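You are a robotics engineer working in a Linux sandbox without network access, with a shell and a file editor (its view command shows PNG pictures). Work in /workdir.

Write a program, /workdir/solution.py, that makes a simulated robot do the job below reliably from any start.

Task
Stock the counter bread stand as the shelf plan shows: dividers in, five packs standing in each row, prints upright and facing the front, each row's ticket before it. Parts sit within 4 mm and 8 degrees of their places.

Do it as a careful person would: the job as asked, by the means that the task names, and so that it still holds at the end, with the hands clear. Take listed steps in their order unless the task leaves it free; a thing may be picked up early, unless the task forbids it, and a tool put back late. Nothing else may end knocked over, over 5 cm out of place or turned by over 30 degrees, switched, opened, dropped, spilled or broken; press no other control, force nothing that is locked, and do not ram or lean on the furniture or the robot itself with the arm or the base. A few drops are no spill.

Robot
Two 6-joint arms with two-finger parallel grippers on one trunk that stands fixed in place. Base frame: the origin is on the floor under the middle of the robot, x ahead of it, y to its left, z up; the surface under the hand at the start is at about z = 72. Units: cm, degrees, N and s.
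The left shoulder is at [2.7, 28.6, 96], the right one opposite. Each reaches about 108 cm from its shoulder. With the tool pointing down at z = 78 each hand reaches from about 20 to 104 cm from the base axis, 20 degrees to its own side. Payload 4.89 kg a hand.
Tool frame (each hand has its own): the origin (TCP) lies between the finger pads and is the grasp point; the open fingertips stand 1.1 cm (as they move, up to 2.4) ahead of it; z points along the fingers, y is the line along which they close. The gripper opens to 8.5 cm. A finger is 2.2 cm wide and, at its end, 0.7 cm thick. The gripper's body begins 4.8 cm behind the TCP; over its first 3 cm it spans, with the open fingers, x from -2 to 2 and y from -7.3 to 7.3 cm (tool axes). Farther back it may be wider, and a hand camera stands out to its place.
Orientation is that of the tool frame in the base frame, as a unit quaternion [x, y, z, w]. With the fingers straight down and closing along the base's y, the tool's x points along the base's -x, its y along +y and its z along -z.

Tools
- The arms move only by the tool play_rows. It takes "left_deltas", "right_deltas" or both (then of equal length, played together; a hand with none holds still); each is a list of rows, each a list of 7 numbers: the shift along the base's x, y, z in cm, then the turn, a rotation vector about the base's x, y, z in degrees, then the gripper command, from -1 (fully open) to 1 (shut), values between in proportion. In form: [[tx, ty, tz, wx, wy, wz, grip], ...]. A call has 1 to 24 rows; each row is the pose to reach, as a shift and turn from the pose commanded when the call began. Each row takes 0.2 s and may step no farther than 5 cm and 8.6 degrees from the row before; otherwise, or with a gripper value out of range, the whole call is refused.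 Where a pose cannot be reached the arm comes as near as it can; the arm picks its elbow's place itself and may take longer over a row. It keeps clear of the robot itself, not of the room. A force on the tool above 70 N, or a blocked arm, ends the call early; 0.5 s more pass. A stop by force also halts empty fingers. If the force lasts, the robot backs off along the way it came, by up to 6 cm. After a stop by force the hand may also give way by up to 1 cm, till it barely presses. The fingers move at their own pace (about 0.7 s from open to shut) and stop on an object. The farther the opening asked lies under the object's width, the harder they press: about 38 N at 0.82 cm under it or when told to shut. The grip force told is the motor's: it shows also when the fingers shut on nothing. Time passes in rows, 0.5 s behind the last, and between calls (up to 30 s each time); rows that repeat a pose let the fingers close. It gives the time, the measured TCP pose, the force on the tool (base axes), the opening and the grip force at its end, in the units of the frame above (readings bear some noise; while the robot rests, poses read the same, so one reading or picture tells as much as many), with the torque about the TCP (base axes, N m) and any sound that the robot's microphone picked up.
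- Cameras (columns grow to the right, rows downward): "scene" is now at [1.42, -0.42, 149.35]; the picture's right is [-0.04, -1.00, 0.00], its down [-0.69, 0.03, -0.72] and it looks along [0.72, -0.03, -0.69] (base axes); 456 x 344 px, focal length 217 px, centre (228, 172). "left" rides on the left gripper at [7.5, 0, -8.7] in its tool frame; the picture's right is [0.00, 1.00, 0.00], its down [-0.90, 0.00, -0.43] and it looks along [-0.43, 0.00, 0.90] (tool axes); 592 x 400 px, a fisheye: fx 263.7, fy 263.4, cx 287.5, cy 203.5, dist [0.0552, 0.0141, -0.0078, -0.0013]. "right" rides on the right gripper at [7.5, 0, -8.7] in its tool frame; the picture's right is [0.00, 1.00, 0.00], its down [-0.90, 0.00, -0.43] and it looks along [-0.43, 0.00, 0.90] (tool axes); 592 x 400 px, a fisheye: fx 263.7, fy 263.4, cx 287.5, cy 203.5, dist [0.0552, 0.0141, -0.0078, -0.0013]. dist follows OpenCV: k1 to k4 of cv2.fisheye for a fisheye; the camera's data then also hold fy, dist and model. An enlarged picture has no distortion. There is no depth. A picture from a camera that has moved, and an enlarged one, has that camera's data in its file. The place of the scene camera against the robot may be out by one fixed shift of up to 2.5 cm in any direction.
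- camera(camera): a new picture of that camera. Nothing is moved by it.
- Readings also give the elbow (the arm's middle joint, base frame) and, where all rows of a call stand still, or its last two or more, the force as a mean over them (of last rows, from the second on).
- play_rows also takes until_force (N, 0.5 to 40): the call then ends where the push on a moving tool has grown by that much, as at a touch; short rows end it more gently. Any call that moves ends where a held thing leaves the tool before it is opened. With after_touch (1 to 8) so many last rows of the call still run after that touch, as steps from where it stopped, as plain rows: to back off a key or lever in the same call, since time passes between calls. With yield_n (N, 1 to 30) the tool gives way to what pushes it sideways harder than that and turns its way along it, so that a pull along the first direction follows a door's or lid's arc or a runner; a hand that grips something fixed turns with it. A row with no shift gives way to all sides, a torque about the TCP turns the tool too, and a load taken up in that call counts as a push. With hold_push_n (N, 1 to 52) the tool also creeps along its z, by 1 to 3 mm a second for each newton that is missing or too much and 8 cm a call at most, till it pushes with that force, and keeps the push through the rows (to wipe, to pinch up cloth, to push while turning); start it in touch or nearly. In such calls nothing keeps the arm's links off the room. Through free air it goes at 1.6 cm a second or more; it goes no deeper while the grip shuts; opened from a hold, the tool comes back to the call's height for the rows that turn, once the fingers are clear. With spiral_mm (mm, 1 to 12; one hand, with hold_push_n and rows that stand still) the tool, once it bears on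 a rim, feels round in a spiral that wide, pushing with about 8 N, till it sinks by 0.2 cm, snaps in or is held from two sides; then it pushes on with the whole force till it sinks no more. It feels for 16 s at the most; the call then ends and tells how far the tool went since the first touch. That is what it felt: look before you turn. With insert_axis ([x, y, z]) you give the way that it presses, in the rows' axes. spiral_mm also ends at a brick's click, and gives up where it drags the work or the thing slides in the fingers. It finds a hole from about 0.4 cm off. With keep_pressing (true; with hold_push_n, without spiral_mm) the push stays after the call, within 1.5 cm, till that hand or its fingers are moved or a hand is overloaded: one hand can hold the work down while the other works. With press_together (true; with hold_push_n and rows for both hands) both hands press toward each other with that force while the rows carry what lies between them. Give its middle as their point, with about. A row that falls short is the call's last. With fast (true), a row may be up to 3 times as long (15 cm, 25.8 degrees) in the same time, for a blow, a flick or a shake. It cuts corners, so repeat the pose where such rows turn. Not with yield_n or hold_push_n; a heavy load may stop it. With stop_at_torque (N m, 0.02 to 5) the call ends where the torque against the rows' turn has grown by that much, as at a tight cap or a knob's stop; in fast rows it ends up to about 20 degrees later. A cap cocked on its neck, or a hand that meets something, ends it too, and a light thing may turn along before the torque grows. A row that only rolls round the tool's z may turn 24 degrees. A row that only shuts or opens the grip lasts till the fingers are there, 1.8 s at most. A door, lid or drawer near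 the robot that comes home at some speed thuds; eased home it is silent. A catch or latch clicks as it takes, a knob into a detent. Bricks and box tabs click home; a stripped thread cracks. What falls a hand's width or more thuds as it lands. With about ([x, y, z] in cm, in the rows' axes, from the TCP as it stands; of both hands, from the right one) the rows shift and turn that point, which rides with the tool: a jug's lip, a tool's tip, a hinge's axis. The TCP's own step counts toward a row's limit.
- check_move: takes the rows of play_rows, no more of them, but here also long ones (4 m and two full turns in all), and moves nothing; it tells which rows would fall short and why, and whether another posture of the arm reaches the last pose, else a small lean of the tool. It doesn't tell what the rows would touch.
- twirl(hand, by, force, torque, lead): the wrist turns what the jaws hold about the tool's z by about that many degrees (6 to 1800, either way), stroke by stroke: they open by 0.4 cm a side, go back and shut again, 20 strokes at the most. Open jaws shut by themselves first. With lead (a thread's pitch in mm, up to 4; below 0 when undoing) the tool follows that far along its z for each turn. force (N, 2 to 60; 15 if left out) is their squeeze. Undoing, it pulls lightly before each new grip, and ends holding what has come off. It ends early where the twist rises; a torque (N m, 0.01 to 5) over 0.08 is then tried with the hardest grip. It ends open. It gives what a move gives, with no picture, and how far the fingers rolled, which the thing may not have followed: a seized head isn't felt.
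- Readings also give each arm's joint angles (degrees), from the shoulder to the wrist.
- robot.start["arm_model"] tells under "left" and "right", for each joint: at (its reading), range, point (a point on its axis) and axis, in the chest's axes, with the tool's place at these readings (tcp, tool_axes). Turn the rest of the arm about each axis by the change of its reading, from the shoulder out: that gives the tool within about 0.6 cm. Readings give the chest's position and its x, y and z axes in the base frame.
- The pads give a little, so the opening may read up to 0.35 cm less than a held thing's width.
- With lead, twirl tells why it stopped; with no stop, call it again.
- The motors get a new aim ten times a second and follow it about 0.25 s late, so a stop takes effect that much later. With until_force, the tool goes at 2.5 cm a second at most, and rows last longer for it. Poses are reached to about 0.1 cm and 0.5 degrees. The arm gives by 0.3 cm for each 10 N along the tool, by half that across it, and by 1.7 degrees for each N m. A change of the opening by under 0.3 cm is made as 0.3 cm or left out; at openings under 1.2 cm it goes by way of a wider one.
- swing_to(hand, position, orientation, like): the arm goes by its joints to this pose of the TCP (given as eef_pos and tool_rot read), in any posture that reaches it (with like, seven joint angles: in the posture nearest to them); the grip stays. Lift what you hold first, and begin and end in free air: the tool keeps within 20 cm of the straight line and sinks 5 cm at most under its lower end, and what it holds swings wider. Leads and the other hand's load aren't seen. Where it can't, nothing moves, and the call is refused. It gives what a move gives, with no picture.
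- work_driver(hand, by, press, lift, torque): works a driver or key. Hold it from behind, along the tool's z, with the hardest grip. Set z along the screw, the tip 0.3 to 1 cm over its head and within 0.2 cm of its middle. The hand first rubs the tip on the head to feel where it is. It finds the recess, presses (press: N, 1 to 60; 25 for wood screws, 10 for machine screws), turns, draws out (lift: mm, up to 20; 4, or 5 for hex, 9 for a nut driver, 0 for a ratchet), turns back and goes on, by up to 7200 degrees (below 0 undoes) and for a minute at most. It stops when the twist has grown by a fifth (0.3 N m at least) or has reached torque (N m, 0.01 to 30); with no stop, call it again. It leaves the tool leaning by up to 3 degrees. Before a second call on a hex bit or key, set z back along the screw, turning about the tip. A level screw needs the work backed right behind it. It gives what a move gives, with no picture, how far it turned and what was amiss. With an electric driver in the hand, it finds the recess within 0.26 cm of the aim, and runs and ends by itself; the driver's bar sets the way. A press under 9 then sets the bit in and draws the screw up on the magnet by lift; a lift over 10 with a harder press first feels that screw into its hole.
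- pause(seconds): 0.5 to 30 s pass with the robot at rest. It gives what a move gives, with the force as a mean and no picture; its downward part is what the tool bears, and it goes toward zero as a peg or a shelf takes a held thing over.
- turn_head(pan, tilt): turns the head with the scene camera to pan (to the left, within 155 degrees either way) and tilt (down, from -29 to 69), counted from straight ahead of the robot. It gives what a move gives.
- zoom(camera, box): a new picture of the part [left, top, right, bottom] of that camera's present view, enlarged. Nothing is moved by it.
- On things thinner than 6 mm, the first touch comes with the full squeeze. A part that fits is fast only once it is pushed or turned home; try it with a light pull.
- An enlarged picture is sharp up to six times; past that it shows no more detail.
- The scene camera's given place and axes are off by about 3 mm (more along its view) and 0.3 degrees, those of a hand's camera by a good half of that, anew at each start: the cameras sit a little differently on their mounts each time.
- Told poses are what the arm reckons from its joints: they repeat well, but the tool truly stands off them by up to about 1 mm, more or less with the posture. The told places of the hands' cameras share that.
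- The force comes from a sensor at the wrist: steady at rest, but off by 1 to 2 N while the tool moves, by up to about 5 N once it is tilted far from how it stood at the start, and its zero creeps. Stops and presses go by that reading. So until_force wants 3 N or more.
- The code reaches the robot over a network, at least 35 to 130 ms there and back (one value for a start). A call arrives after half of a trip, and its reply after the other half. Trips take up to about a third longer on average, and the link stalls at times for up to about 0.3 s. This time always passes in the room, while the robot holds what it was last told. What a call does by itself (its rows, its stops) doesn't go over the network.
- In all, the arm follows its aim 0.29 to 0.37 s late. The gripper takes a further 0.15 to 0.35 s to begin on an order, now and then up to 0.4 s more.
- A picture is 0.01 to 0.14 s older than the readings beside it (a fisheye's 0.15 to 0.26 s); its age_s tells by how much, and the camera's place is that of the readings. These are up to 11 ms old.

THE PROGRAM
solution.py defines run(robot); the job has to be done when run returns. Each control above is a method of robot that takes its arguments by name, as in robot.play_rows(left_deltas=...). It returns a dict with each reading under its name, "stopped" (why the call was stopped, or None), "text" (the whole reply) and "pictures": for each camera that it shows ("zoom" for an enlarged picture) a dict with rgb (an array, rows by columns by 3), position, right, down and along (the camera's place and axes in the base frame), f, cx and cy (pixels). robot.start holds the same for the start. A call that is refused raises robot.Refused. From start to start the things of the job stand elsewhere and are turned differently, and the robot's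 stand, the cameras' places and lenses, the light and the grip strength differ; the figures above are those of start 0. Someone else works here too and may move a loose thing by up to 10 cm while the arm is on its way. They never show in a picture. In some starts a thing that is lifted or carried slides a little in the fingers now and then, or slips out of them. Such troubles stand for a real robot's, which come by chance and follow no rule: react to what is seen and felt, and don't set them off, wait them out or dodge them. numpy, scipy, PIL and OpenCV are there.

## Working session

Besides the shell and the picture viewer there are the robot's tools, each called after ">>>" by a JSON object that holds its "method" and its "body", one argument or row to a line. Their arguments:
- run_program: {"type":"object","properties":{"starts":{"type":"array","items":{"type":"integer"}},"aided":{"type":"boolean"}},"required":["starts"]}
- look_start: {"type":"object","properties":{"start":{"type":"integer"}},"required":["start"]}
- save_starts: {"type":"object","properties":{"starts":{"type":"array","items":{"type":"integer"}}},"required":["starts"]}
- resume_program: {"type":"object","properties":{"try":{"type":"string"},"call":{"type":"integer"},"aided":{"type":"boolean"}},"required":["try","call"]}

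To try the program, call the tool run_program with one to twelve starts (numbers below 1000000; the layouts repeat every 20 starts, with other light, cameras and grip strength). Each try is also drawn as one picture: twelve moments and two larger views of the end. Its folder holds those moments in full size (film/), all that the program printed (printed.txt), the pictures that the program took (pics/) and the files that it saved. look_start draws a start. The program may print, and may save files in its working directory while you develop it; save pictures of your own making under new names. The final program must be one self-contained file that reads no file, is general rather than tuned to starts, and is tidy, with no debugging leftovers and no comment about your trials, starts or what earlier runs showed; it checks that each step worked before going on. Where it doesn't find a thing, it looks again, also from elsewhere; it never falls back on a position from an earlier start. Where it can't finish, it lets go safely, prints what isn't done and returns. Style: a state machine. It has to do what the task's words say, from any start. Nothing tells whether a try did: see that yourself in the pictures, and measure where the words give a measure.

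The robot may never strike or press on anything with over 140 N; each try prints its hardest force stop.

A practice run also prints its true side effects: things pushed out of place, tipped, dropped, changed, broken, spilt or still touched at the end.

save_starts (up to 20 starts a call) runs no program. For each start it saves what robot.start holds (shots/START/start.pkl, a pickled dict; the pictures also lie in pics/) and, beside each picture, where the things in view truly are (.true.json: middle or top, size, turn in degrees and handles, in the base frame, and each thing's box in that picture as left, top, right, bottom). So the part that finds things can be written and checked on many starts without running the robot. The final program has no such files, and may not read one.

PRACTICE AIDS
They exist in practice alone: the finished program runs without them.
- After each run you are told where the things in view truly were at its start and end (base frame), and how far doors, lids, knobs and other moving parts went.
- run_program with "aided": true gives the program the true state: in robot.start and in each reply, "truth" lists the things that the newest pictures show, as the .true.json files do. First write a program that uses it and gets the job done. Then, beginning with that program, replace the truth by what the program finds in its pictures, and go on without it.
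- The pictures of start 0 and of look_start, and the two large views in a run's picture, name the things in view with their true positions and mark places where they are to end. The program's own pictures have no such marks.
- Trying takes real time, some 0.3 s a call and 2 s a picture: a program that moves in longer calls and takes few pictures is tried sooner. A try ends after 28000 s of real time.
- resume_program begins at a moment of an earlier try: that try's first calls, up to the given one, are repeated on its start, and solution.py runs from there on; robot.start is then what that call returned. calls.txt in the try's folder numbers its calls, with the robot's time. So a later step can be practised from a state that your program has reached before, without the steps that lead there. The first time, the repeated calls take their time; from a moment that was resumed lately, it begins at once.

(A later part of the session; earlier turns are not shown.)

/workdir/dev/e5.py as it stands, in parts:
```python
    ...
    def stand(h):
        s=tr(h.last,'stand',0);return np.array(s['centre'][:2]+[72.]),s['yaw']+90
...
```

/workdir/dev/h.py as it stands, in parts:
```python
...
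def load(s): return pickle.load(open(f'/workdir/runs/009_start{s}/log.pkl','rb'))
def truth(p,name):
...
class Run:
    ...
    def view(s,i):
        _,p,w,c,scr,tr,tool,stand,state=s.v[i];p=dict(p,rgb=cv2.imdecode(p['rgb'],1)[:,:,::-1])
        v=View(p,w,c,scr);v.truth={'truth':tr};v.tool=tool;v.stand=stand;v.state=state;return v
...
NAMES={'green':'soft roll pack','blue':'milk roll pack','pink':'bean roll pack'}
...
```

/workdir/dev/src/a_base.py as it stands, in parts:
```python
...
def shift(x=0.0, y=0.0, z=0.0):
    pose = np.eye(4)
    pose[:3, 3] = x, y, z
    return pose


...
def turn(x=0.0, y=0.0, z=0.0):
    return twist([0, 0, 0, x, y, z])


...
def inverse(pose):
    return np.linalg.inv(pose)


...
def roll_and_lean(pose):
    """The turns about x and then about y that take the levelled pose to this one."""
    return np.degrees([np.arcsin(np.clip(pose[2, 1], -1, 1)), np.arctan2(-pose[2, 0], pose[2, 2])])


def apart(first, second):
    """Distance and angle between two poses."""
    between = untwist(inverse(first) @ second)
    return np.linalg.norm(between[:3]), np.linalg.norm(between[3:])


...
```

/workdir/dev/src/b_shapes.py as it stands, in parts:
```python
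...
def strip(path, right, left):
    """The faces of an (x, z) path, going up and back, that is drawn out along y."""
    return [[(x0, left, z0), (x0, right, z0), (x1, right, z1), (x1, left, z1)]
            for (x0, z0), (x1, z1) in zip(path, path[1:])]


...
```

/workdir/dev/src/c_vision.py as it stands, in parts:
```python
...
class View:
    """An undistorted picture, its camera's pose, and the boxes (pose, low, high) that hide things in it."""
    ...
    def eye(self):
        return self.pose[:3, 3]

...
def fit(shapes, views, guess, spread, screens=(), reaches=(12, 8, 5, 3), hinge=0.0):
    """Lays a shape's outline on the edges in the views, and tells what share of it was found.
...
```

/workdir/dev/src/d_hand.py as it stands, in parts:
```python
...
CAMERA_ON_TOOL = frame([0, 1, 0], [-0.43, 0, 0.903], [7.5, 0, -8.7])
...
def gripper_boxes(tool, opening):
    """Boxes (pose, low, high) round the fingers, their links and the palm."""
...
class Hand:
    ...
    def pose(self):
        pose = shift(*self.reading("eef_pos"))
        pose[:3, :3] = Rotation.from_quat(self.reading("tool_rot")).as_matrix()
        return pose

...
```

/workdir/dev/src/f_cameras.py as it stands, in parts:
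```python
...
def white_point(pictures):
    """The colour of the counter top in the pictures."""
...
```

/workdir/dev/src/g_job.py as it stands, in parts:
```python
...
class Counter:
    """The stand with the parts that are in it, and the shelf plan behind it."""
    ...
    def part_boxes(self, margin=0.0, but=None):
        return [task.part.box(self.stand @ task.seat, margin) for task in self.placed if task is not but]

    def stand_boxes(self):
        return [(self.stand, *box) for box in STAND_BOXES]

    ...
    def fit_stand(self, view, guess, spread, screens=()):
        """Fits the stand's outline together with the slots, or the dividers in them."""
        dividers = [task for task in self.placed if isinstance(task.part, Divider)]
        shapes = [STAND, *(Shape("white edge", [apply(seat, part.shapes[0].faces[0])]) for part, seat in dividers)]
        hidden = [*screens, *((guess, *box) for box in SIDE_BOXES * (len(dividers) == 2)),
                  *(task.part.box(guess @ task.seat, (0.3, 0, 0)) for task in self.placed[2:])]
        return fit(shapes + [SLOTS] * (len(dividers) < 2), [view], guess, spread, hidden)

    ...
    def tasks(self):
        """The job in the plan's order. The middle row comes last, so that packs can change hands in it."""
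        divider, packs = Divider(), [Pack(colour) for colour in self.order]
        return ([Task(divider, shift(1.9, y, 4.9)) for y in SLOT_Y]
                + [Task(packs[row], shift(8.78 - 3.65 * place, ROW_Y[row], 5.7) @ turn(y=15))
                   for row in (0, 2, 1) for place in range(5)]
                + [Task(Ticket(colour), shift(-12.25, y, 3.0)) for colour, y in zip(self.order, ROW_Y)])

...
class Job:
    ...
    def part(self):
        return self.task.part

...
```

View /tmp/last068.png

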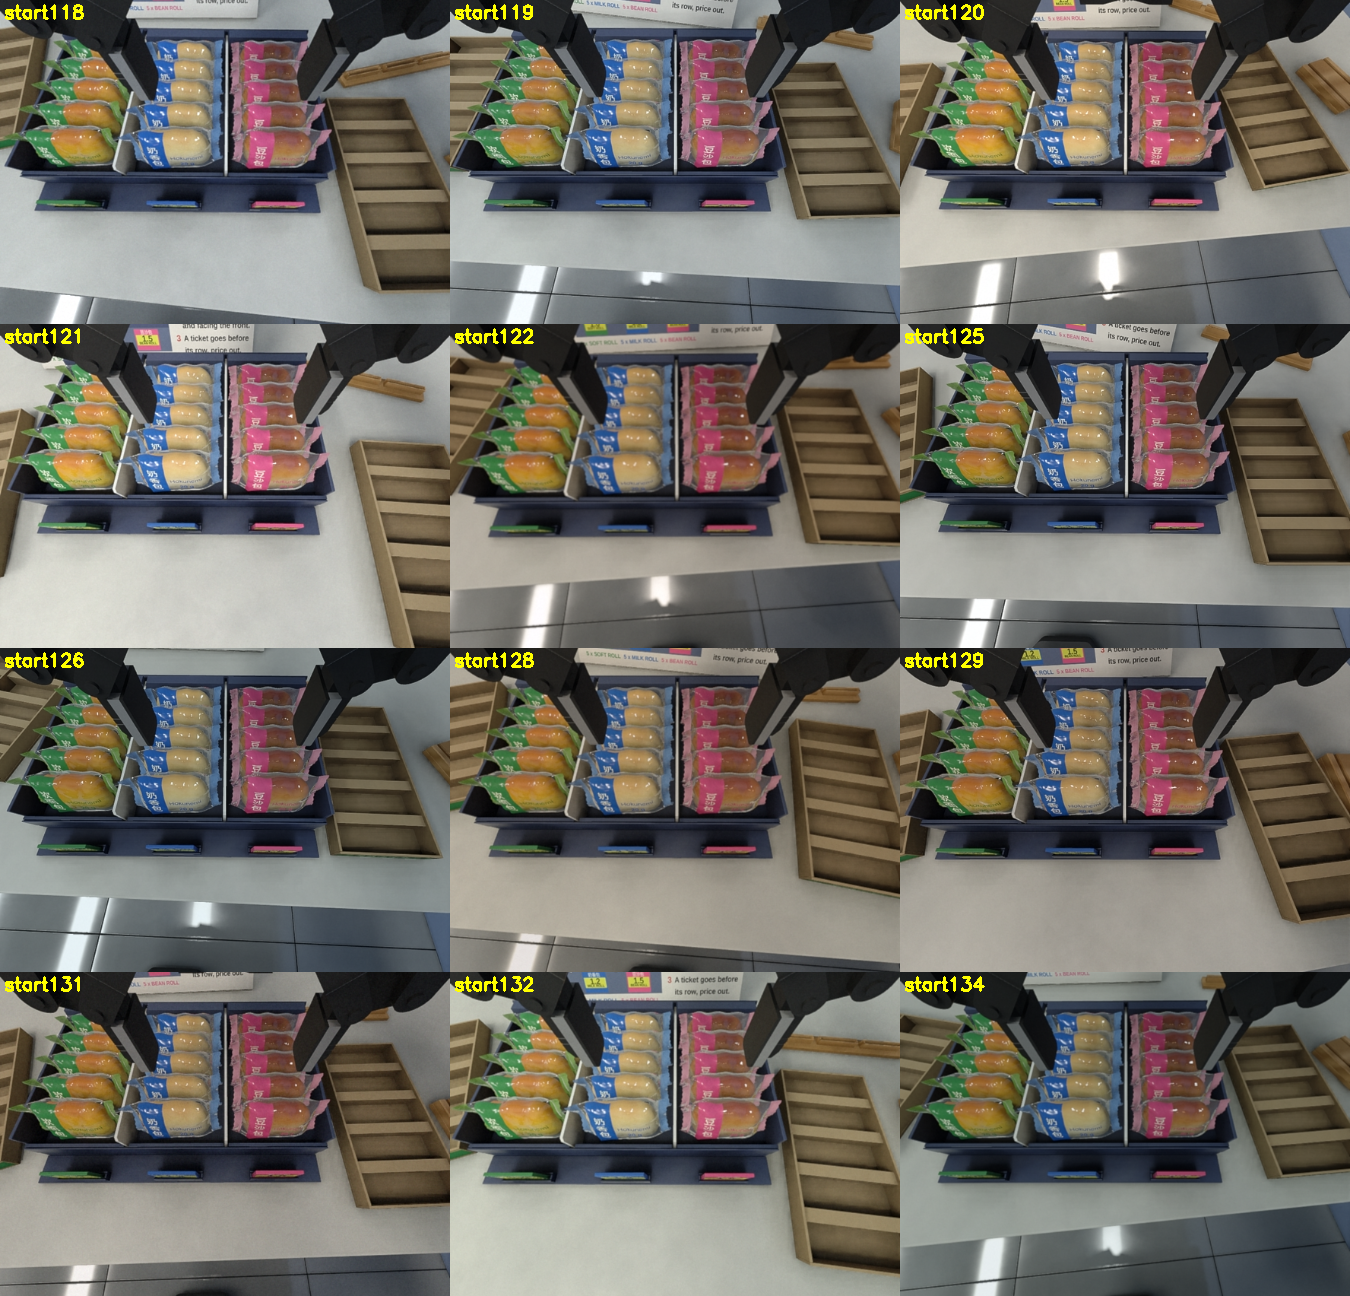

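View /tmp/slips068.png

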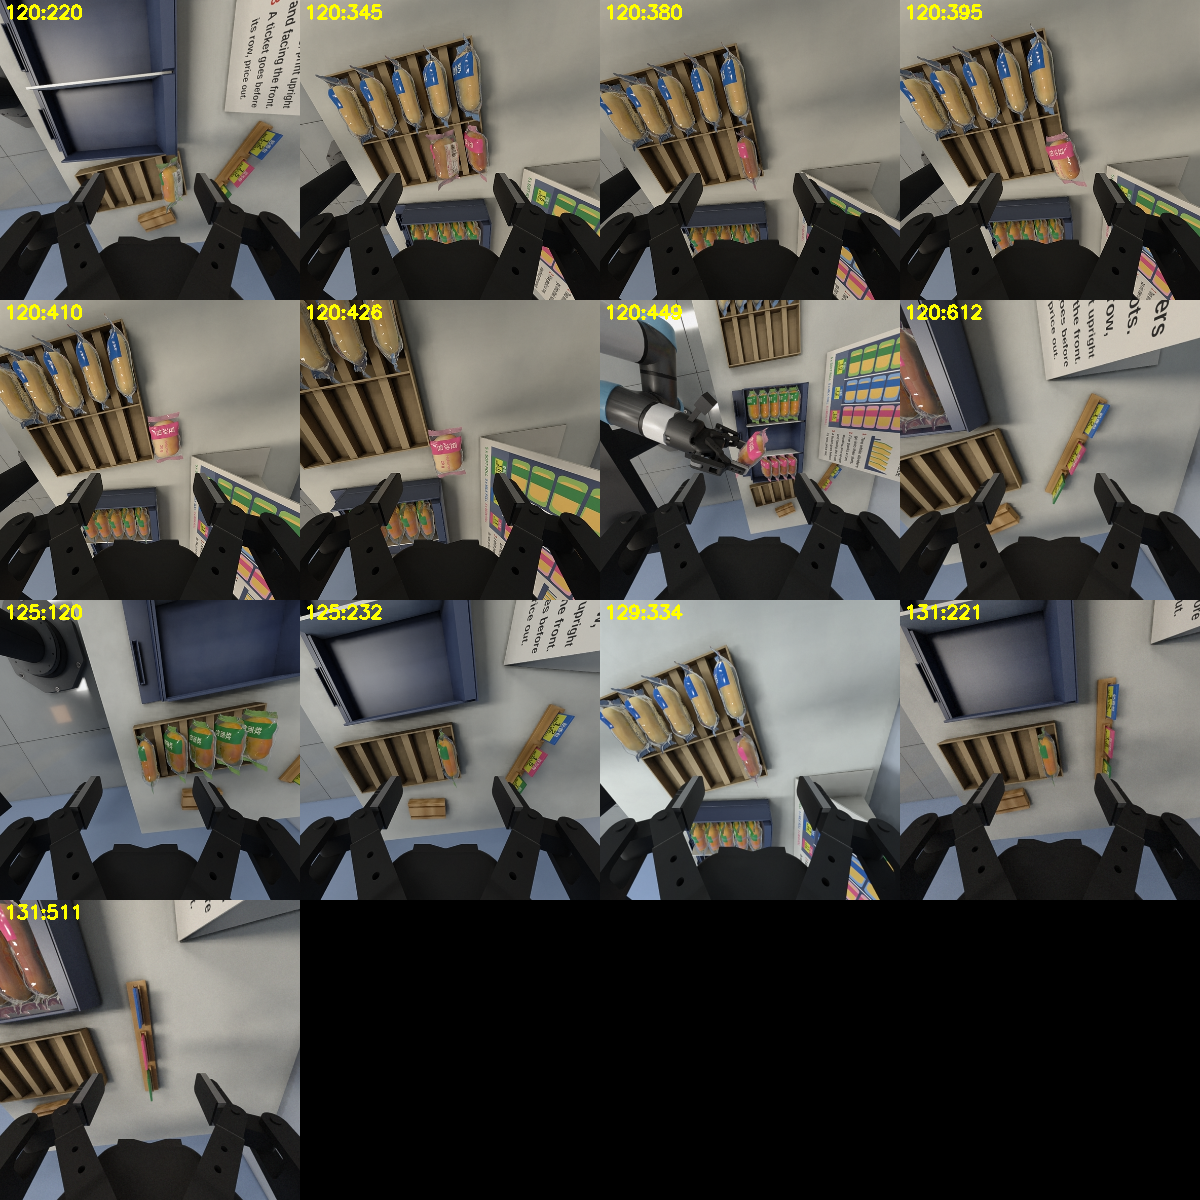

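```bash
cd /workdir/runs && sed -n 214,222p 068_start120/calls.txt | cut -c1-260; for d in 068_start*; do echo "$d $(grep -ci 'left the\|leaves\|slip\|lost' $d/calls.txt) thud:$(grep -ci thud $d/calls.txt) $(cat $d/printed.txt | tr '\n' ' ' | cut -c1-150)"; done; ls 068_start120; cat ../dev/ends.py; cat ../dev/h.py | head -70
```

```text
214 474.0 s play_rows
215 474.1 s zoom
216 475.9 s play_rows
217 477.9 s play_rows
218 481.2 s play_rows
219 483.7 s play_rows
220 485.4 s play_rows
221 485.4 s zoom
222 490.3 s play_rows
068_start118 0 thud:0 The stand is stocked. 
068_start119 0 thud:0 The stand is stocked. 
068_start120 0 thud:0 The stand is stocked. 
068_start121 0 thud:0 The stand is stocked. 
068_start122 0 thud:0 The stand is stocked. 
068_start125 0 thud:0 The stand is stocked. 
068_start126 0 thud:0 The stand is stocked. 
068_start128 0 thud:0 The stand is stocked. 
068_start129 0 thud:0 The stand is stocked. 
068_start131 0 thud:0 The stand is stocked. 
068_start132 0 thud:0 The stand is stocked. 
068_start134 0 thud:0 The stand is stocked. 
calls.txt
film
film.png
pics
printed.txt
solution.py
import cv2,glob,sys,numpy as np
F=sorted(glob.glob('/workdir/runs/%s_start*/end.png'%sys.argv[1]));ims=[]
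for f in F:
    i=cv2.imread(f);s=min(480/i.shape[1],360/i.shape[0]);i=cv2.resize(i,None,fx=s,fy=s,interpolation=cv2.INTER_AREA);c=np.zeros((360,480,3),np.uint8);c[:i.shape[0],:i.shape[1]]=i
    cv2.putText(c,f.split('start')[1].split('/')[0],(4,22),0,.8,(0,0,255),2);ims.append(c)
while len(ims)%4: ims.append(ims[0]*0)
cv2.imwrite('/tmp/m.png',np.vstack([np.hstack(ims[k:k+4]) for k in range(0,len(ims),4)]))
# dev harness
import pickle,glob,time,sys,os
for _f in sorted(glob.glob('/workdir/dev/src/*.py')): exec(compile(open(_f).read(),_f,'exec'))
note=lambda *a:None
np.set_printoptions(suppress=True,linewidth=220,precision=2)
ST=(1,3,4,8,10,11)
def wp(picture):
    pixels = cv2.GaussianBlur(picture["rgb"], (0, 0), 2).reshape(-1, 3)
    low, high = np.percentile(pixels.min(1), [75, 95])
    return np.median(pixels[(pixels.min(1) >= low) & (pixels.min(1) <= high)], axis=0)
def load(s): return pickle.load(open(f'/workdir/runs/009_start{s}/log.pkl','rb'))
def truth(p,name):
    o=[]
    for t in p['truth']:
        if name in t['name']:
            P=shift(*t['centre'])@turn(z=t['yaw']+90)
            if 'stand' in t['name']: P[2,3]=72
            if 'pack' in t['name']: P=P@turn(y=90-t['tilt'])
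            o.append(P)
    return o
def overlay(view,items,scale=1,screens=(),reach=3):
    im=np.clip(view.colour*200,0,255).astype(np.uint8)[:,:,::-1].copy()
    im=cv2.resize(im,None,fx=scale,fy=scale,interpolation=cv2.INTER_CUBIC)
    Q=lambda q:tuple(np.round(16*((q+.5)*scale-.5)).astype(int).tolist())
    for shape,pose in items:
        a,b=shape.contour(apply(inverse(pose),view.eye))
        for u,v in zip(view.project(apply(pose,a)),view.project(apply(pose,b))): cv2.line(im,Q(u),Q(v),(0,0,255),1,cv2.LINE_AA,4)
        for e in Outline(shape,pose,view,reach,screens).edges: cv2.circle(im,Q(e),14,(0,255,255),-1,cv2.LINE_AA,4)
    return im
def mont(ims,cols,out='/tmp/m.png'):
    h=max(i.shape[0] for i in ims);w=max(i.shape[1] for i in ims);rows=(len(ims)+cols-1)//cols
    M=np.zeros((rows*h,cols*w,3),np.uint8)
    for k,i in enumerate(ims):
        if i.ndim==2: i=np.dstack([np.clip(i*255,0,255).astype(np.uint8)]*3)
        M[k//cols*h:k//cols*h+i.shape[0],k%cols*w:k%cols*w+i.shape[1]]=i
    cv2.imwrite(out,M)
def err(P,T): return untwist(inverse(levelled(T))@P@inverse(T)@levelled(T))
def old(run):
    L=pickle.load(open(f'/workdir/runs/{run}/log.pkl','rb'))
    for p in L:
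        if 'tcp' in p:
            T=shift(*p['tcp']);T[:3,:3]=Rotation.from_quat(p['q']).as_matrix();p['tool']=T
    return L
def resid(v,items,k=10,screens=(),reach=5):
    im=overlay(v,[])
    for sh,P in items:
        o=Outline(sh,P,v,reach,screens)
        for e,n,r in zip(o.edges,o.normals,o.misses(P)): cv2.line(im,tuple(e.round().astype(int).tolist()),tuple((e-k*r*n).round().astype(int).tolist()),(0,0,255) if r<0 else (0,255,0))
    return im
PADSCR=[(turn(z=a),(-3,4.85,-2.3),(3,9,0.85)) for a in (0,180)]
def padcal(L,idx,side):
    w=wp(L[idx[1]]);comp=dict(L[idx[0]]);comp['rgb']=np.max([L[i]['rgb'] for i in idx],0)
    v=View(comp,w,np.eye(4));m=twist(np.mean([untwist(inverse(L[i]['hands'][side][0])@View(L[i],w,np.eye(4)).pose) for i in idx],0));v.pose=m
    v.screens=[(turn(z=a),(-3,4.85,-5),(3,9,0.85)) for a in (0,180)]+[(np.eye(4),(-1.3,-9,-2.7),(0,9,-2.3))]
    f=fit([OPEN_PADS],[v],np.eye(4),[.2,.2,.2,.2,.2,.2],reaches=(16,8,5,3))
    return w,inverse(m)@inverse(f.pose)@m
def calviews(s):
    L=load(s);C={'left':padcal(L,(6,7,8),'left'),'right':padcal(L,(12,13,14),'right'),'scene':(wp(L[4]),np.eye(4))}
    for p in L: p['view']=View(p,*C[p['cam']],gripper_boxes(*p['hands'][p['cam']]) if p['cam']!='scene' else ())
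    return L
def modelfit(build,x0,sig,obs,rounds=4,reaches=(8,5,3)):
    """obs: (view, guess, spread, screens)"""
    x=np.array(x0,float);n=len(x)
    for rd in range(rounds):
        sh=build(x);D=[build(x+0.01*e) for e in np.eye(n)]
        A=np.diag(1/np.array(sig)**2);b=(x-x0)/np.array(sig)**2;out=[];rms=[]
        for v,G,sp,scr in obs:
            f=fit(sh,[v],G,sp,scr,reaches);out.append(f);J=[];R=[];piv=levelled(G);rest=inverse(piv)@G;off=untwist(inverse(piv)@f.pose@inverse(rest))
            for k,s in enumerate(sh):
                o=Outline(s,f.pose,v,4,scr)
```

```bash
cd /workdir/dev && sed -n 70,130p h.py | cut -c1-240; grep -n "ROW_Y =\|SLOT_Y =\|ROW_Y," src/*.py | head; cat src/f_cameras.py; f=$(ls ../runs/068_start118/pics/*_zoom.json | tail -1); cat $f
```

```text
                o=Outline(s,f.pose,v,4,scr)
                if not len(o.points): continue
                d=s.ends-s.starts;t=np.clip(((o.points[:,None]-s.starts)*d).sum(2)/((d*d).sum(1)+1e-12),0,1)
                e=np.linalg.norm(s.starts+t[...,None]*d-o.points[:,None],axis=2).argmin(1);t=t[np.arange(len(e)),e][:,None]
                r=o.misses(f.pose);cols=[(o.misses(piv@twist(off+0.01*a)@rest)-r)/.01 for a in np.eye(6)]
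                for dd in D:
                    o.points=dd[k].starts[e]*(1-t)+dd[k].ends[e]*t;cols.append((o.misses(f.pose)-r)/.01)
                J.append(np.column_stack(cols));R.append(r)
            if not J: continue
            J=np.vstack(J);R=np.concatenate(R);W=J.T/(1+R**2)/4;H=W@J;g=W@R;sp=np.maximum(sp,1e-3)
            H[:6,:6]+=np.diag(sp**-2.);g[:6]+=off/sp**2;K=H[6:,:6]@np.linalg.inv(H[:6,:6])
            A+=H[6:,6:]-K@H[:6,6:];b+=g[6:]-K@g[:6];rms.append(np.median(abs(R)))
        x-=np.linalg.solve(A,b);print(rd,x,'med',np.mean(rms).round(2),'share',np.mean([f.share for f in out]).round(2))
    print('sd',np.sqrt(np.diag(np.linalg.inv(A))))
    return x,out
def scenecal(L):
    T=truth(L[6],'stand')[0];S=fit([STAND,SLOTS],[L[i]['view'] for i in (6,7,8,12,13,14)],T,[.5,.5,0,0,0,1]).pose
    V=[L[i]['view'] for i in range(1,6)]
    f=fit([STAND],V,slide(STAND,V[0],S,4).pose,[1.5,1.5,1.5,0,0,.3],reaches=(16,10,5,3))
    for i in range(6): L[i]['view'].pose=S@inverse(f.pose)@L[i]['view'].pose
    return S,f
def mosaic(L):
    ref=L[4]['view'];v=View(L[4],np.ones(3),np.eye(4));v.pose=ref.pose;v.centre=ref.centre+[450,220];v.size=np.array([1400,620])
    g=np.stack(np.meshgrid(np.arange(1400),np.arange(620)),-1);v.colour=np.zeros((620,1400,3),np.float32)
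    for i in (0,1,2,5,3,4):
        u=L[i]['view'];q=(g-v.centre)/v.focal*u.focal+u.centre;ok=np.all((q>1)&(q<u.size-2),-1);v.colour[ok]=sample(u.colour,q)[ok]
    return v
class Run:
    def __init__(s,name):
        s.ev=pickle.load(open(glob.glob(f'/workdir/runs/{name}/log.pkl')[0],'rb'));s.v=[e for e in s.ev if e[0]=='view'];s.calls={e[1]:e[3] for e in s.ev if e[0]=='call'}
    def view(s,i):
        _,p,w,c,scr,tr,tool,stand,state=s.v[i];p=dict(p,rgb=cv2.imdecode(p['rgb'],1)[:,:,::-1])
        v=View(p,w,c,scr);v.truth={'truth':tr};v.tool=tool;v.stand=stand;v.state=state;return v
    def notes(s,i):
        k=[j for j,e in enumerate(s.ev) if e is s.v[i]][0];o=[]
        for e in s.ev[k+1:]:
            if e[0]=='view': break
            if e[0]=='note': o.append(e[1:])
        return o
NAMES={'green':'soft roll pack','blue':'milk roll pack','pink':'bean roll pack'}
def packviews():
    "(tag, view, colour, true loose packs)"
    for r in ('015_start12','015_start1','015_start8','013_start7'):
        R=Run(r);first=None;done=collections.Counter()
        for i,e in enumerate(R.v):
            n=[x[1] for k in (i,i+1) if k<len(R.v) for x in R.notes(k) if x[0]=='part']
            if e[8] in('find','approach') and e[1]['f']<500 and (n and 'pack' in n[0][0] or r=='015_start1' and 90<i<97):
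                v=R.view(i);c=n[0][0].split()[0] if n else 'blue';T=[t for t in truth(v.truth,NAMES[c]) if t[2,3]<76.5]
                if n and n[0][2][2,3]>76.5: continue
                if c=='pink':
                    if T: first=T[0]
                    if first is None: continue
                    T=[shift(*(5.17*k*levelled(first)[:3,0]))@first for k in range(5)];k=min(range(5),key=lambda k:apart(T[k],n[0][2])[0]);T=T[k:]
                if T: yield (r,i,e[8]),v,c,T
src/b_shapes.py:127:ROW_Y = (12.6, 0.0, -12.6)
src/b_shapes.py:128:SLOT_Y = (6.3, -6.3)
# ---------------------------------------------------------------- cameras

CLOSE, WIDE, WIDEST = [118, 33, 458, 373], [88, 0, 488, 400], [48, 0, 528, 400]


def white_point(pictures):
    """The colour of the counter top in the pictures."""
    top = np.array([(x, y, TABLE_Z) for x in range(52, 100) for y in range(-60, 60)], float)
    views = [View(picture, 1.0, np.eye(4)) for picture in pictures]
    pixels = np.concatenate([sample(view.colour, view.project(top)[None])[0, view.shows(top)] for view in views])
    low, high = np.percentile(pixels.min(1), [75, 92])
    return np.median(pixels[(pixels.min(1) >= low) & (pixels.min(1) <= high)], axis=0)


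class HandCamera:
    """The camera on a hand. Its true seat is found from where it sees the open finger pads."""

    def __init__(self, hand):
        self.hand = hand
        self.white, self.correction = None, np.eye(4)

    def shoot(self, box):
        return self.hand.link.call("zoom", camera=self.hand.side, box=box)["pictures"]["zoom"]

    def calibrate(self):
        """Moves the open hand to its rest; the brightest of the pictures on the way leaves only the fingers dark."""
        hand, pictures, seats = self.hand, [], []
        inward = -np.sign(hand.rest[1, 3])
        for forward, yaw in ((22, 25), (10, -20), (0, 0), (5, 45), (0, -45)):
            hand.travel(shift(x=forward) @ hand.rest @ turn(z=-inward * yaw), FULL_OPENING)
            pictures.append(self.shoot(CLOSE))
            seats.append(untwist(inverse(hand.pose) @ View(pictures[-1], 1.0, np.eye(4)).pose))
            if len(pictures) < 3:
                continue
            self.white = white_point(pictures)
            blend = dict(pictures[0], rgb=np.max([picture["rgb"] for picture in pictures], axis=0))
            view = View(blend, self.white, np.eye(4), FINGER_BACKS)
            view.pose = twist(np.mean(seats, axis=0))
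            pads = fit([OPEN_PADS], [view], np.eye(4), [0.2] * 6, reaches=(18, 10, 5, 3))
            if pads.share > 0.6:
                self.correction = inverse(view.pose) @ inverse(pads.pose) @ view.pose
                return

    def true_up(self, stand):
        """Looks at the stand before and after half a turn of the wrist, and aims the camera so that both agree."""
        hand, middle, fits = self.hand, stand[:3, 3] + 4 * UP, []
        over = hand.viewpoint(middle, 27, 13, 0)
        for roll in () if over is None else (-90, 90):
            hand.travel(over @ turn(z=roll), 0.0)
            fits.append(fit([STAND, SLOTS], [self.look()], stand, [0.3, 0.3, 0.04, 0, 0, 0.6]))
        if fits and min(found.share for found in fits) > 0.6:
            sideways = (fits[1].pose - fits[0].pose)[:3, 3] @ hand.pose[:3, 1] / 2
            aim = turn(x=np.degrees(sideways / apply(inverse(hand.pose), middle)[2]))
            self.correction = inverse(CAMERA_ON_TOOL) @ aim @ CAMERA_ON_TOOL @ self.correction
            note("aim", sideways, fits[0].share, fits[1].share)

    def look(self, box=None):
        screens = gripper_boxes(self.hand.pose, self.hand.opening) + self.hand.tall_things
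        return View(self.shoot(box or WIDE), self.white, self.correction, screens)


class SceneCamera:
    """The head camera. Its views are put together from enlarged tiles."""

    ZOOM = 4

    def __init__(self, link):
        self.link = link
        self.correction = np.eye(4)

    def look(self, points, screens=()):
        whole = self.link.call("camera", camera="scene")["pictures"]["scene"]
        plain = View(whole, 1.0, self.correction)
        tile = plain.size // self.ZOOM
        pixels = np.clip(plain.project(points), 0, plain.size)
        counts = np.maximum(np.ceil(np.ptp(pixels, axis=0) / tile), 1).astype(int)
        corner = np.clip((pixels.min(0) + pixels.max(0) - counts * tile) // 2, 0, plain.size - counts * tile)
        tiles = [[self.tile(corner + tile * (column, row), tile) for column in range(counts[0])]
                 for row in range(counts[1])]
        joined = dict(tiles[0][0], rgb=np.vstack([np.hstack([each["rgb"] for each in row]) for row in tiles]))
        return View(joined, white_point([whole]), self.correction, screens)

    def tile(self, corner, size):
        box = [int(edge) for edge in (*corner, *(corner + size))]
        return self.link.call("zoom", camera="scene", box=box)["pictures"]["zoom"]

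    def calibrate(self, view, stand):
        """Shifts the camera, and this view of it, so that it sees the stand where a hand has measured it."""
        seen = fit([STAND], [view], slide(STAND, view, stand, 5).pose, [1.5, 1.5, 1.5, 0, 0, 0.3])
        if seen.share > 0.7:
            change = inverse(view.pose) @ stand @ inverse(seen.pose) @ view.pose
            self.correction, view.pose = self.correction @ change, view.pose @ change


{"position": [63.19, -17.38, 101.41], "right": [-0.0859, 0.9963, -0.0039], "down": [0.8998, 0.0792, 0.4291], "along": [0.4278, 0.0333, -0.9033], "f": 260.0, "cx": 294.7, "cy": 303.6, "age_s": 0.249}
```

```bash
cd /workdir/dev && cat > t115.py <<'E'
exec(open('/workdir/dev/h.py').read())
import json
TR={118:(76.9,-10.0,-86),119:(73.7,-8.9,-87),120:(76.9,-5.5,-95),121:(83.8,-2.9,-90),122:(71.9,.7,-93),125:(69.8,-15.9,-89),126:(72.2,-11.1,-88),128:(71.2,1.5,-87),129:(71.9,-9.8,-97),131:(70.8,-4.8,-91),132:(76.5,1,-90),134:(72.4,1,-95)}
for s,(x,y,a) in TR.items():
    fs=sorted(glob.glob(f'/workdir/runs/068_start{s}/pics/*_zoom.json'),key=lambda f:int(f.split('/')[-1].split('_')[0]))[-2:]
    P=[dict({k:np.array(v) for k,v in json.load(open(f)).items()},rgb=cv2.imread(f[:-4]+'png')[:,:,::-1]) for f in fs]
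    w=white_point(P);V=[View(p,w,np.eye(4)) for p in P];c=Counter();c.order=['green','blue','pink'];c.stand=shift(x,y,72)@turn(z=a+90);c.placed=c.tasks()
    for v in V:
        v.screens=gripper_boxes(v.pose@inverse(CAMERA_ON_TOOL),8.5)
        f=c.fit_stand(v,c.stand,[.5,.5,.2,0,0,1]);v.pose=c.stand@inverse(f.pose)@v.pose
    E=collections.defaultdict(list)
    for t in c.placed[2:]:
        f=fit(t.part.shapes,V,c.stand@t.seat,t.part.play_in_seat,c.stand_boxes()+c.part_boxes(-0.3,t));d=apart(f.pose,c.stand@t.seat);E[t.part.name if 'pack' in t.part.name else 'tickets'].append((d[0]*10,d[1]))
    print(s,' | '.join(f"{k} {np.array(e)[:,0].round(1)} mm <= {np.array(e)[:,1].max():.0f}deg" for k,e in E.items()))
E
python t115.py
```

```text
118 green pack [1.9 1.  0.8 1.4 0.8] mm <= 4deg | pink pack [2.1 2.5 1.2 0.5 0.4] mm <= 7deg | blue pack [2.4 0.9 0.7 0.7 1. ] mm <= 7deg | tickets [1.5 1.8 2.2] mm <= 1deg
119 green pack [1.9 0.7 2.7 1.6 1.7] mm <= 8deg | pink pack [2.4 1.9 1.3 1.8 1.7] mm <= 6deg | blue pack [3.  1.9 0.3 0.5 1.1] mm <= 7deg | tickets [1.3 1.  1.6] mm <= 4deg
120 green pack [2.5 0.8 0.9 0.6 1. ] mm <= 8deg | pink pack [3.5 3.9 2.2 2.2 3.6] mm <= 7deg | blue pack [3.2 1.2 0.7 1.5 0.8] mm <= 6deg | tickets [0.9 1.8 3.1] mm <= 4deg
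121 green pack [1.6 1.6 1.6 0.9 1.6] mm <= 6deg | pink pack [3.8 2.  0.3 0.8 1.2] mm <= 6deg | blue pack [2.9 1.3 0.9 0.4 1.3] mm <= 7deg | tickets [1.5 1.5 1.1] mm <= 4deg
122 green pack [2.5 2.1 1.2 1.6 2.1] mm <= 6deg | pink pack [2.1 1.2 0.9 0.4 0.8] mm <= 8deg | blue pack [2.6 1.9 1.4 1.  0.8] mm <= 8deg | tickets [2.4 1.5 1.5] mm <= 3deg
125 green pack [1.8 1.6 1.8 1.7 3.1] mm <= 5deg | pink pack [2.7 2.1 1.5 0.7 1.8] mm <= 5deg | blue pack [3.2 2.2 1.5 0.8 1.3] mm <= 7deg | tickets [2.1 2.  2. ] mm <= 1deg
126 green pack [2.7 1.8 1.6 2.4 2. ] mm <= 5deg | pink pack [1.6 0.5 0.1 0.5 0.2] mm <= 5deg | blue pack [2.6 2.2 0.6 0.9 0.9] mm <= 8deg | tickets [1.7 1.9 1. ] mm <= 4deg
128 green pack [3.  2.  1.  2.6 2. ] mm <= 6deg | pink pack [2.5 1.8 1.1 0.7 1.1] mm <= 5deg | blue pack [3.2 1.7 0.9 1.5 0.9] mm <= 7deg | tickets [1.7 1.6 1.9] mm <= 1deg
129 green pack [1.9 1.3 2.  2.  2.1] mm <= 7deg | pink pack [3.1 2.1 0.5 0.3 1. ] mm <= 8deg | blue pack [3.1 0.9 0.6 3.4 1. ] mm <= 7deg | tickets [1.4 1.6 1. ] mm <= 4deg
131 green pack [1.9 1.5 1.9 1.8 1.2] mm <= 6deg | pink pack [2.5 1.4 0.4 1.  0.9] mm <= 6deg | blue pack [2.2 1.9 0.8 1.6 1.4] mm <= 4deg | tickets [1.8 1.6 1.2] mm <= 4deg
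132 green pack [2.5 1.  0.7 1.7 1.1] mm <= 6deg | pink pack [2.8 1.7 0.8 0.4 0.8] mm <= 6deg | blue pack [2.7 1.4 0.8 1.9 0.9] mm <= 7deg | tickets [1.8 1.7 1.7] mm <= 4deg
134 green pack [2.3 2.6 1.7 2.  1.7] mm <= 5deg | pink pack [1.9 0.3 0.3 0.8 0.3] mm <= 6deg | blue pack [2.5 1.1 0.5 3.6 1.3] mm <= 10deg | tickets [1.7 1.3 0.9] mm <= 5deg
```

```bash
cd /workdir/dev && cat > t116.py <<'E'
exec(open('/workdir/dev/h.py').read())
rows=[];n=0
for d in sorted(glob.glob('/workdir/runs/0[3-6]*/log.pkl')):
    r=d.split('/')[-2]
    if r[:3] not in('036','037','038','039','040','041','042'): continue
    try: R=Run(r)
    except Exception as e: continue
    if len(R.v)<60 or R.v[-1][8]!='inspect' or not R.v[-1][5]: continue
    V=[R.view(i) for i in(-2,-1)];c=Counter();c.order=['green','blue','pink'];T=truth(V[-1].truth,'stand')
    if not T: continue
    c.stand=V[-1].stand;c.placed=c.tasks();n+=1
    for k,t in enumerate(c.placed[2:17]):
        tr=[p for p in truth(V[-1].truth,NAMES[t.part.colour]) if apart(p,T[0]@t.seat)[0]<1.5]
        if not tr: continue
        f=fit(t.part.shapes,V,c.stand@t.seat,t.part.play_in_seat,c.stand_boxes()+c.part_boxes(-0.3,t))
        rows.append((k%5,*apart(f.pose,c.stand@t.seat),*apart(tr[0],T[0]@t.seat),roll_and_lean(f.pose)[1],roll_and_lean(tr[0])[1]))
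A=np.array(rows);print(n,'runs',len(A),'packs')
for k in range(5):
    B=A[A[:,0]==k];print(k,'fit ang p50/max',np.percentile(B[:,2],[50,100]),'true ang',np.percentile(B[:,4],[50,95,100]),'fit pos',np.percentile(B[:,1],[50,100]),'true pos',np.percentile(B[:,3],[50,95,100]),'lean fit/true',B[:,5].mean().round(1),B[:,6].mean().round(1))
print('where fit>6.5deg: true',A[A[:,2]>6.5][:,4].round(1))
E
python t116.py
```

```text
0 runs 0 packsTraceback (most recent call last):
  File "/workdir/dev/t116.py", line 19, in <module>
    B=A[A[:,0]==k];print(k,'fit ang p50/max',np.percentile(B[:,2],[50,100]),'true ang',np.percentile(B[:,4],[50,95,100]),'fit pos',np.percentile(B[:,1],[50,100]),'true pos',np.percentile(B[:,3],[50,95,100]),'lean fit/true',B[:,5].mean().round(1),B[:,6].mean().round(1))
        ~^^^^^
IndexError: too many indices for array: array is 1-dimensional, but 2 were indexed
```

```bash
cd /workdir/dev && cat > t117.py <<'E'
exec(open('/workdir/dev/h.py').read())
seen=set()
for d in sorted(glob.glob('/workdir/runs/0[1-6]*/log.pkl')):
    r=d.split('/')[-2]
    if r[:3] in seen: continue
    seen.add(r[:3])
    try: R=Run(r);print(r,len(glob.glob(f'/workdir/runs/{r[:3]}*/log.pkl')),len(R.v),R.v[-1][8],bool(R.v[-1][5]),end=' ; ')
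    except Exception as e: pass
E
python t117.py
```

```text
011_start12 2 16 give_up True ; 012_start12 2 32 give_up True ; 013_start1 4 29 give_up True ; 015_start1 4 161 give_up True ; 017_start7 1 1  True ; 018_start12 1 1  True ; 020_start0 12 100 finish True ; 021_start10 8 63 inspect True ; 022_start15 1 9 grasp True ; 023_start15 1 9 grasp True ; 024_start15 1 9 grasp True ; 025_start20 10 98 inspect True ; 026_start12 8 32 inspect True ; 027_start11 4 90 inspect True ; 028_start11 4 10 approach True ; 029_start11 3 123 inspect True ; 030_start40 12 101 inspect False ; 031_start40 3 16 inspect True ; 032_start11 4 218 choose True ; 033_start52 12 105 inspect False ; 034_start11 6 16 inspect True ; 035_start44 3 17 inspect True ; 036_start62 12 93 inspect False ; 037_start12 6 16 finish True ; 038_start12 5 38 finish True ; 039_start103 12 118 finish False ; 040_start0 6 13 inspect True ; 041_start0 5 25 inspect True ; 042_start12 5 112 finish True ; 048_start127 1 9 survey True ; 049_start127 1 30 finish True ; 050_start127 1 30 finish True ; 054_start0 12 282 finish True ; 055_start10 8 102 finish True ; 062_start12 6 120 finish True ; 063_start14 6 100 finish True ; 064_start11 8 209 finish True ; 066_start112 1 151 finish True ; 067_start112 1 14 finish True ; 
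```

```bash
cd /workdir/dev && sed -i "s/('036','037','038','039','040','041','042')/('025','027','029','042','054','055','062','063','064')/; s/R.v\[-1\]\[8\]!='inspect'/R.v[-2][8] not in('inspect','finish','tick_off')/" t116.py && python t116.py
```

```text
40 runs 398 packs
0 fit ang p50/max [2.05 5.99] true ang [ 1.    8.25 21.21] fit pos [0.22 0.79] true pos [0.13 0.34 0.62] lean fit/true 14.9 16.6
1 fit ang p50/max [1.96 8.29] true ang [ 1.41  5.37 21.02] fit pos [0.19 0.78] true pos [0.11 0.31 0.76] lean fit/true 13.6 16.3
2 fit ang p50/max [2.61 9.8 ] true ang [ 1.41 10.37 20.02] fit pos [0.18 0.72] true pos [0.16 0.37 0.68] lean fit/true 13.7 16.3
3 fit ang p50/max [ 3.21 10.44] true ang [ 2.24  8.2  16.03] fit pos [0.14 0.79] true pos [0.15 0.46 0.63] lean fit/true 13.4 15.6
4 fit ang p50/max [ 6.08 16.35] true ang [ 2.24  6.21 18.03] fit pos [0.15 0.91] true pos [0.19 0.4  1.23] lean fit/true 20.0 16.5
where fit>6.5deg: true [ 3.2  2.2  2.2  1.4  2.2  3.2  4.1 12.4  1.4  1.   5.1  1.   2.   3.2  3.2  4.5  2.   3.6 16.1  1.   2.   2.2  2.8  5.  20.   3.6  3.2  1.   2.   2.8  4.5 15.  10.3  1.  16.   1.4  2.2  3.2  8.1  4.1  3.2]
```

```bash
cd /workdir/dev && python - <<'E'
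s=open('t116.py').read()
s=s.replace("A=np.array(rows)","""    A=np.array(rows[m:])
    if len(A): print(r,len(A),'true max %.2f cm %.0f deg'%(A[:,3].max(),A[:,4].max()),'fit max %.2f %.0f'%(A[:,1].max(),A[:,2].max()),open(f'/workdir/runs/{r}/printed.txt').read().strip().split('\\n')[-1][:22],*(('true lean',A[:,6].round(),'fit',A[:,5].round()) if A[:,4].max()>8 else ()))
A=np.array(rows)""").replace("n+=1","n+=1;m=len(rows)")
s=s[:s.index("for k in range(5):")]
open('t118.py','w').write(s)
E
python t118.py
```

```text
054_start0 11 true max 0.22 cm 4 deg fit max 0.29 6 Not done: pink pack, p
054_start1 6 true max 0.22 cm 3 deg fit max 0.26 7 Not done: green pack, 
054_start10 11 true max 0.27 cm 3 deg fit max 0.30 8 Not done: blue ticket.
054_start11 11 true max 0.30 cm 3 deg fit max 0.25 7 The stand is stocked.
054_start12 11 true max 0.27 cm 5 deg fit max 0.37 7 The stand is stocked.
054_start14 11 true max 0.38 cm 12 deg fit max 0.29 16 Not done: green ticket true lean [14. 16. 16. 17. 18. 15. 16. 13.  5. 14. 27.] fit [13. 14. 16. 19. 23. 18. 13. 13. 11. 10. 30.]
054_start3 11 true max 0.49 cm 9 deg fit max 0.36 8 The stand is stocked. true lean [24. 16. 14. 14. 17. 17. 15. 18. 20. 17. 20.] fit [18. 16.  8.  9. 20. 18. 11. 11. 16. 12. 19.]
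054_start4 11 true max 0.27 cm 5 deg fit max 0.32 9 Not done: blue ticket,
054_start5 11 true max 0.30 cm 2 deg fit max 0.27 8 Not done: blue ticket.
054_start6 11 true max 0.54 cm 17 deg fit max 0.58 7 Not done: blue ticket. true lean [15. 14. 19. 16. 16. 32. 15. 14. 15. 16. 18.] fit [14. 10. 17. 18. 21. 17. 17. 15. 16. 12. 22.]
054_start8 11 true max 0.27 cm 4 deg fit max 0.34 8 Not done: green ticket
054_start9 11 true max 1.23 cm 18 deg fit max 0.91 6 Not done: blue ticket, true lean [17. 14. 16. 17. 16. 14. 17. 14. 12. 31. -3.] fit [13. 14. 14. 20. 21. 16. 15. 12. 13. 17. 12.]
055_start10 11 true max 0.28 cm 4 deg fit max 0.25 7 The stand is stocked.
055_start12 8 true max 0.51 cm 16 deg fit max 0.55 7 Not done: blue pack, b true lean [17. 18. 31. 18. 11. 15. 15. 16.] fit [12. 17. 22. 18. 14. 16. 13. 13.]
055_start2 3 true max 0.17 cm 1 deg fit max 0.28 3 Not done: green pack, 
055_start3 10 true max 0.33 cm 8 deg fit max 0.36 9 Not done: green pack,  true lean [23. 15. 16. 17. 16. 15. 20. 14. 17. 13.] fit [16. 14.  7.  8. 19. 15. 15.  7. 11.  8.]
055_start4 11 true max 0.27 cm 5 deg fit max 0.33 6 The stand is stocked.
055_start5 11 true max 0.24 cm 5 deg fit max 0.29 8 Not done: pink pack, p
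055_start8 11 true max 0.20 cm 9 deg fit max 0.39 5 The stand is stocked. true lean [16. 17. 16. 19. 16. 14. 24. 16. 16. 16. 17.] fit [15. 14. 12. 17. 20. 16. 14. 13. 14. 13. 20.]
055_start9 4 true max 0.22 cm 3 deg fit max 0.40 4 Not done: green pack, 
062_start12 11 true max 0.63 cm 20 deg fit max 0.71 8 The stand is stocked. true lean [18. 17. 35. 17.  9. 13. 15. 16. 22. 14. 18.] fit [13. 15. 23. 18. 12. 15. 13. 12. 17. 10. 22.]
062_start2 11 true max 0.31 cm 3 deg fit max 0.31 8 The stand is stocked.
062_start3 9 true max 0.34 cm 7 deg fit max 0.46 8 Not done: pink pack, b
062_start4 11 true max 0.40 cm 9 deg fit max 0.69 7 The stand is stocked. true lean [23. 24. 16. 12. 15. 14. 19. 17. 18. 18. 13.] fit [17. 14. 17. 13. 16. 15. 15. 16. 14. 10.  8.]
062_start5 11 true max 0.35 cm 15 deg fit max 0.29 8 The stand is stocked. true lean [15. 14. 15. 19. 19. 16. 15. 13. 10. -0. 17.] fit [14. 14. 15. 14. 23. 17. 14. 13. 13.  8. 21.]
062_start9 8 true max 0.24 cm 3 deg fit max 0.23 6 Not done: blue pack, b
063_start14 7 true max 0.68 cm 21 deg fit max 0.79 6 Not done: green pack,  true lean [18. 36. 14.  6.  9. 16. 17.] fit [13. 21. 11. 12. 13. 18. 14.]
063_start17 6 true max 0.21 cm 3 deg fit max 0.29 6 Not done: blue pack, b
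063_start2 11 true max 0.31 cm 10 deg fit max 0.37 10 The stand is stocked. true lean [15. 19.  6. 12. 14. 15. 17. 15. 15. 15. 18.] fit [13. 17.  7.  9. 19. 18. 14. 12. 14. 11. 21.]
063_start3 11 true max 0.33 cm 5 deg fit max 0.46 8 The stand is stocked.
063_start6 11 true max 0.35 cm 16 deg fit max 0.40 10 The stand is stocked. true lean [15. 17. 15. 15. 15. 17. 17. 16.  8. -1. 14.] fit [13. 12. 10. 18. 21. 18. 15. 15. 13.  5. 17.]
063_start9 11 true max 0.29 cm 3 deg fit max 0.28 7 The stand is stocked.
064_start11 11 true max 0.76 cm 21 deg fit max 0.79 6 Not done: pink pack, p true lean [15. 16. 15. 15. 17. 35. 36. 27. 19. 11. 13.] fit [13. 17. 14. 14. 21. 15. 19.  9. 12. 10. 16.]
064_start14 11 true max 0.13 cm 3 deg fit max 0.26 7 Not done: green ticket
064_start15 11 true max 0.38 cm 16 deg fit max 0.57 5 Not done: pink ticket. true lean [14. 17. 15. 15. 15. 18. 16. 16. 31. 22. 15.] fit [13. 14. 14. 16. 19. 18. 15. 16. 18. 17. 18.]
064_start17 11 true max 0.21 cm 4 deg fit max 0.25 6 Not done: blue ticket.
064_start18 11 true max 0.36 cm 8 deg fit max 0.33 13 The stand is stocked. true lean [15. 17. 16. 16. 23. 15. 15.  9. 17. 16. 18.] fit [14. 13. 12. 16. 27. 18. 15. 13. 18. 12. 21.]
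064_start19 7 true max 0.17 cm 4 deg fit max 0.26 7 Not done: blue pack, b
064_start7 11 true max 0.15 cm 3 deg fit max 0.24 5 The stand is stocked.
064_start8 11 true max 0.18 cm 4 deg fit max 0.24 7 Not done: green ticket
40 runs 398 packs
```

```bash
cd /workdir/dev && sed -e 's/append((d\[0\]\*10,d\[1\]))/append((roll_and_lean(f.pose)[1],10*(inverse(c.stand)@f.pose-t.seat)[0,3]))/' -e 's/{np.array(e)\[:,0\].round(1)} mm <= {np.array(e)\[:,1\].max():.0f}deg/{np.array(e)[:,0].round().astype(int)} x{np.array(e)[:,1].round().astype(int)}/' t115.py > t119.py && python t119.py | sed 's/ | tickets.*//'
cat > readtruth.py <<'E'
import numpy as np
def run(robot):
    T=robot.camera(camera="scene")["truth"]
    S=[t for t in T if 'stand' in t['name']][0];a=np.radians(S['yaw']+90);R=np.array([[np.cos(a),np.sin(a)],[-np.sin(a),np.cos(a)]])
    print('LEAN',[(t['name'].split()[1][0],round(90-t['tilt'])) for t in T if 'pack' in t['name']],[(t['name'][:4],t.get('tilt')) for t in T if 'pack' not in t['name']])
E
cp readtruth.py ../solution.py; tail -1 ../runs/068_start134/calls.txt
```

```text
118 green pack [13 12 12 12 19] x[-2 -1  0  1  0] | pink pack [17 16 15 21 22] x[-2 -1 -1  0  0] | blue pack [14 11 13 12 21] x[-2 -1 -1  1 -1]
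119 green pack [12 12  8 12 22] x[-2  0  3  2  0] | pink pack [16 16 18 19 21] x[-2 -2 -1 -1 -1] | blue pack [14 14 13 14 22] x[-3 -2  0  0 -1]
120 green pack [13 12 14 15 23] x[-2 -1  0  0  0] | pink pack [14 16 16 21 20] x[-3 -3 -1 -1  0] | blue pack [16 12 12 10 21] x[-3 -1  0  1 -1]
121 green pack [12 14 14 17 21] x[-1 -2 -1  0 -1] | pink pack [15 15 15 18 21] x[-2 -1  0 -1 -1] | blue pack [15 10 13 12 22] x[-3 -1 -1  0 -1]
122 green pack [11 13 14 12 20] x[-2 -2  0  1  0] | pink pack [14 15 16 18 23] x[-2 -1 -1  0 -1] | blue pack [16 14 11 12 22] x[-3 -2  0  1 -1]
125 green pack [13 14 13 10 19] x[-2 -1 -1  1  0] | pink pack [15 15 14 19 20] x[-2 -2 -1 -1 -1] | blue pack [13 13 12 11 22] x[-3 -2 -1  1 -1]
126 green pack [14 14 10 12 20] x[-2 -2  1  1  0] | pink pack [13 13 15 18 20] x[-1  0  0  0  0] | blue pack [14 14 11 14 23] x[-3 -2  0  1 -1]
128 green pack [11 12 14 13 21] x[-1 -1  0  2  0] | pink pack [16 13 14 20 20] x[-2 -2 -1 -1 -1] | blue pack [13 11 12 10 21] x[-3 -1 -1  1 -1]
129 green pack [12 11  9 13 21] x[-2 -1  1  1  0] | pink pack [15 16 14 18 23] x[-2 -2  0  0 -1] | blue pack [14 12 11  8 22] x[-3 -1  1  3 -1]
131 green pack [13 12 13 14 20] x[-2 -1  0  1  1] | pink pack [15 14 14 19 21] x[-2 -1  0  0  0] | blue pack [14 13 12 11 18] x[-2 -1  0  1  1]
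132 green pack [12 12 13 15 21] x[-2 -1  0  1  0] | pink pack [15 15 14 18 21] x[-2 -2 -1  0 -1] | blue pack [14 13 12 11 21] x[-3 -1  0  2  0]
134 green pack [13 13 14 13 19] x[-2 -2 -1  1  0] | pink pack [13 13 14 18 21] x[-2  0  0  1  0] | blue pack [13 13 12  5 22] x[-2 -1  0  4  0]
485 1126.7 s play_rows
```

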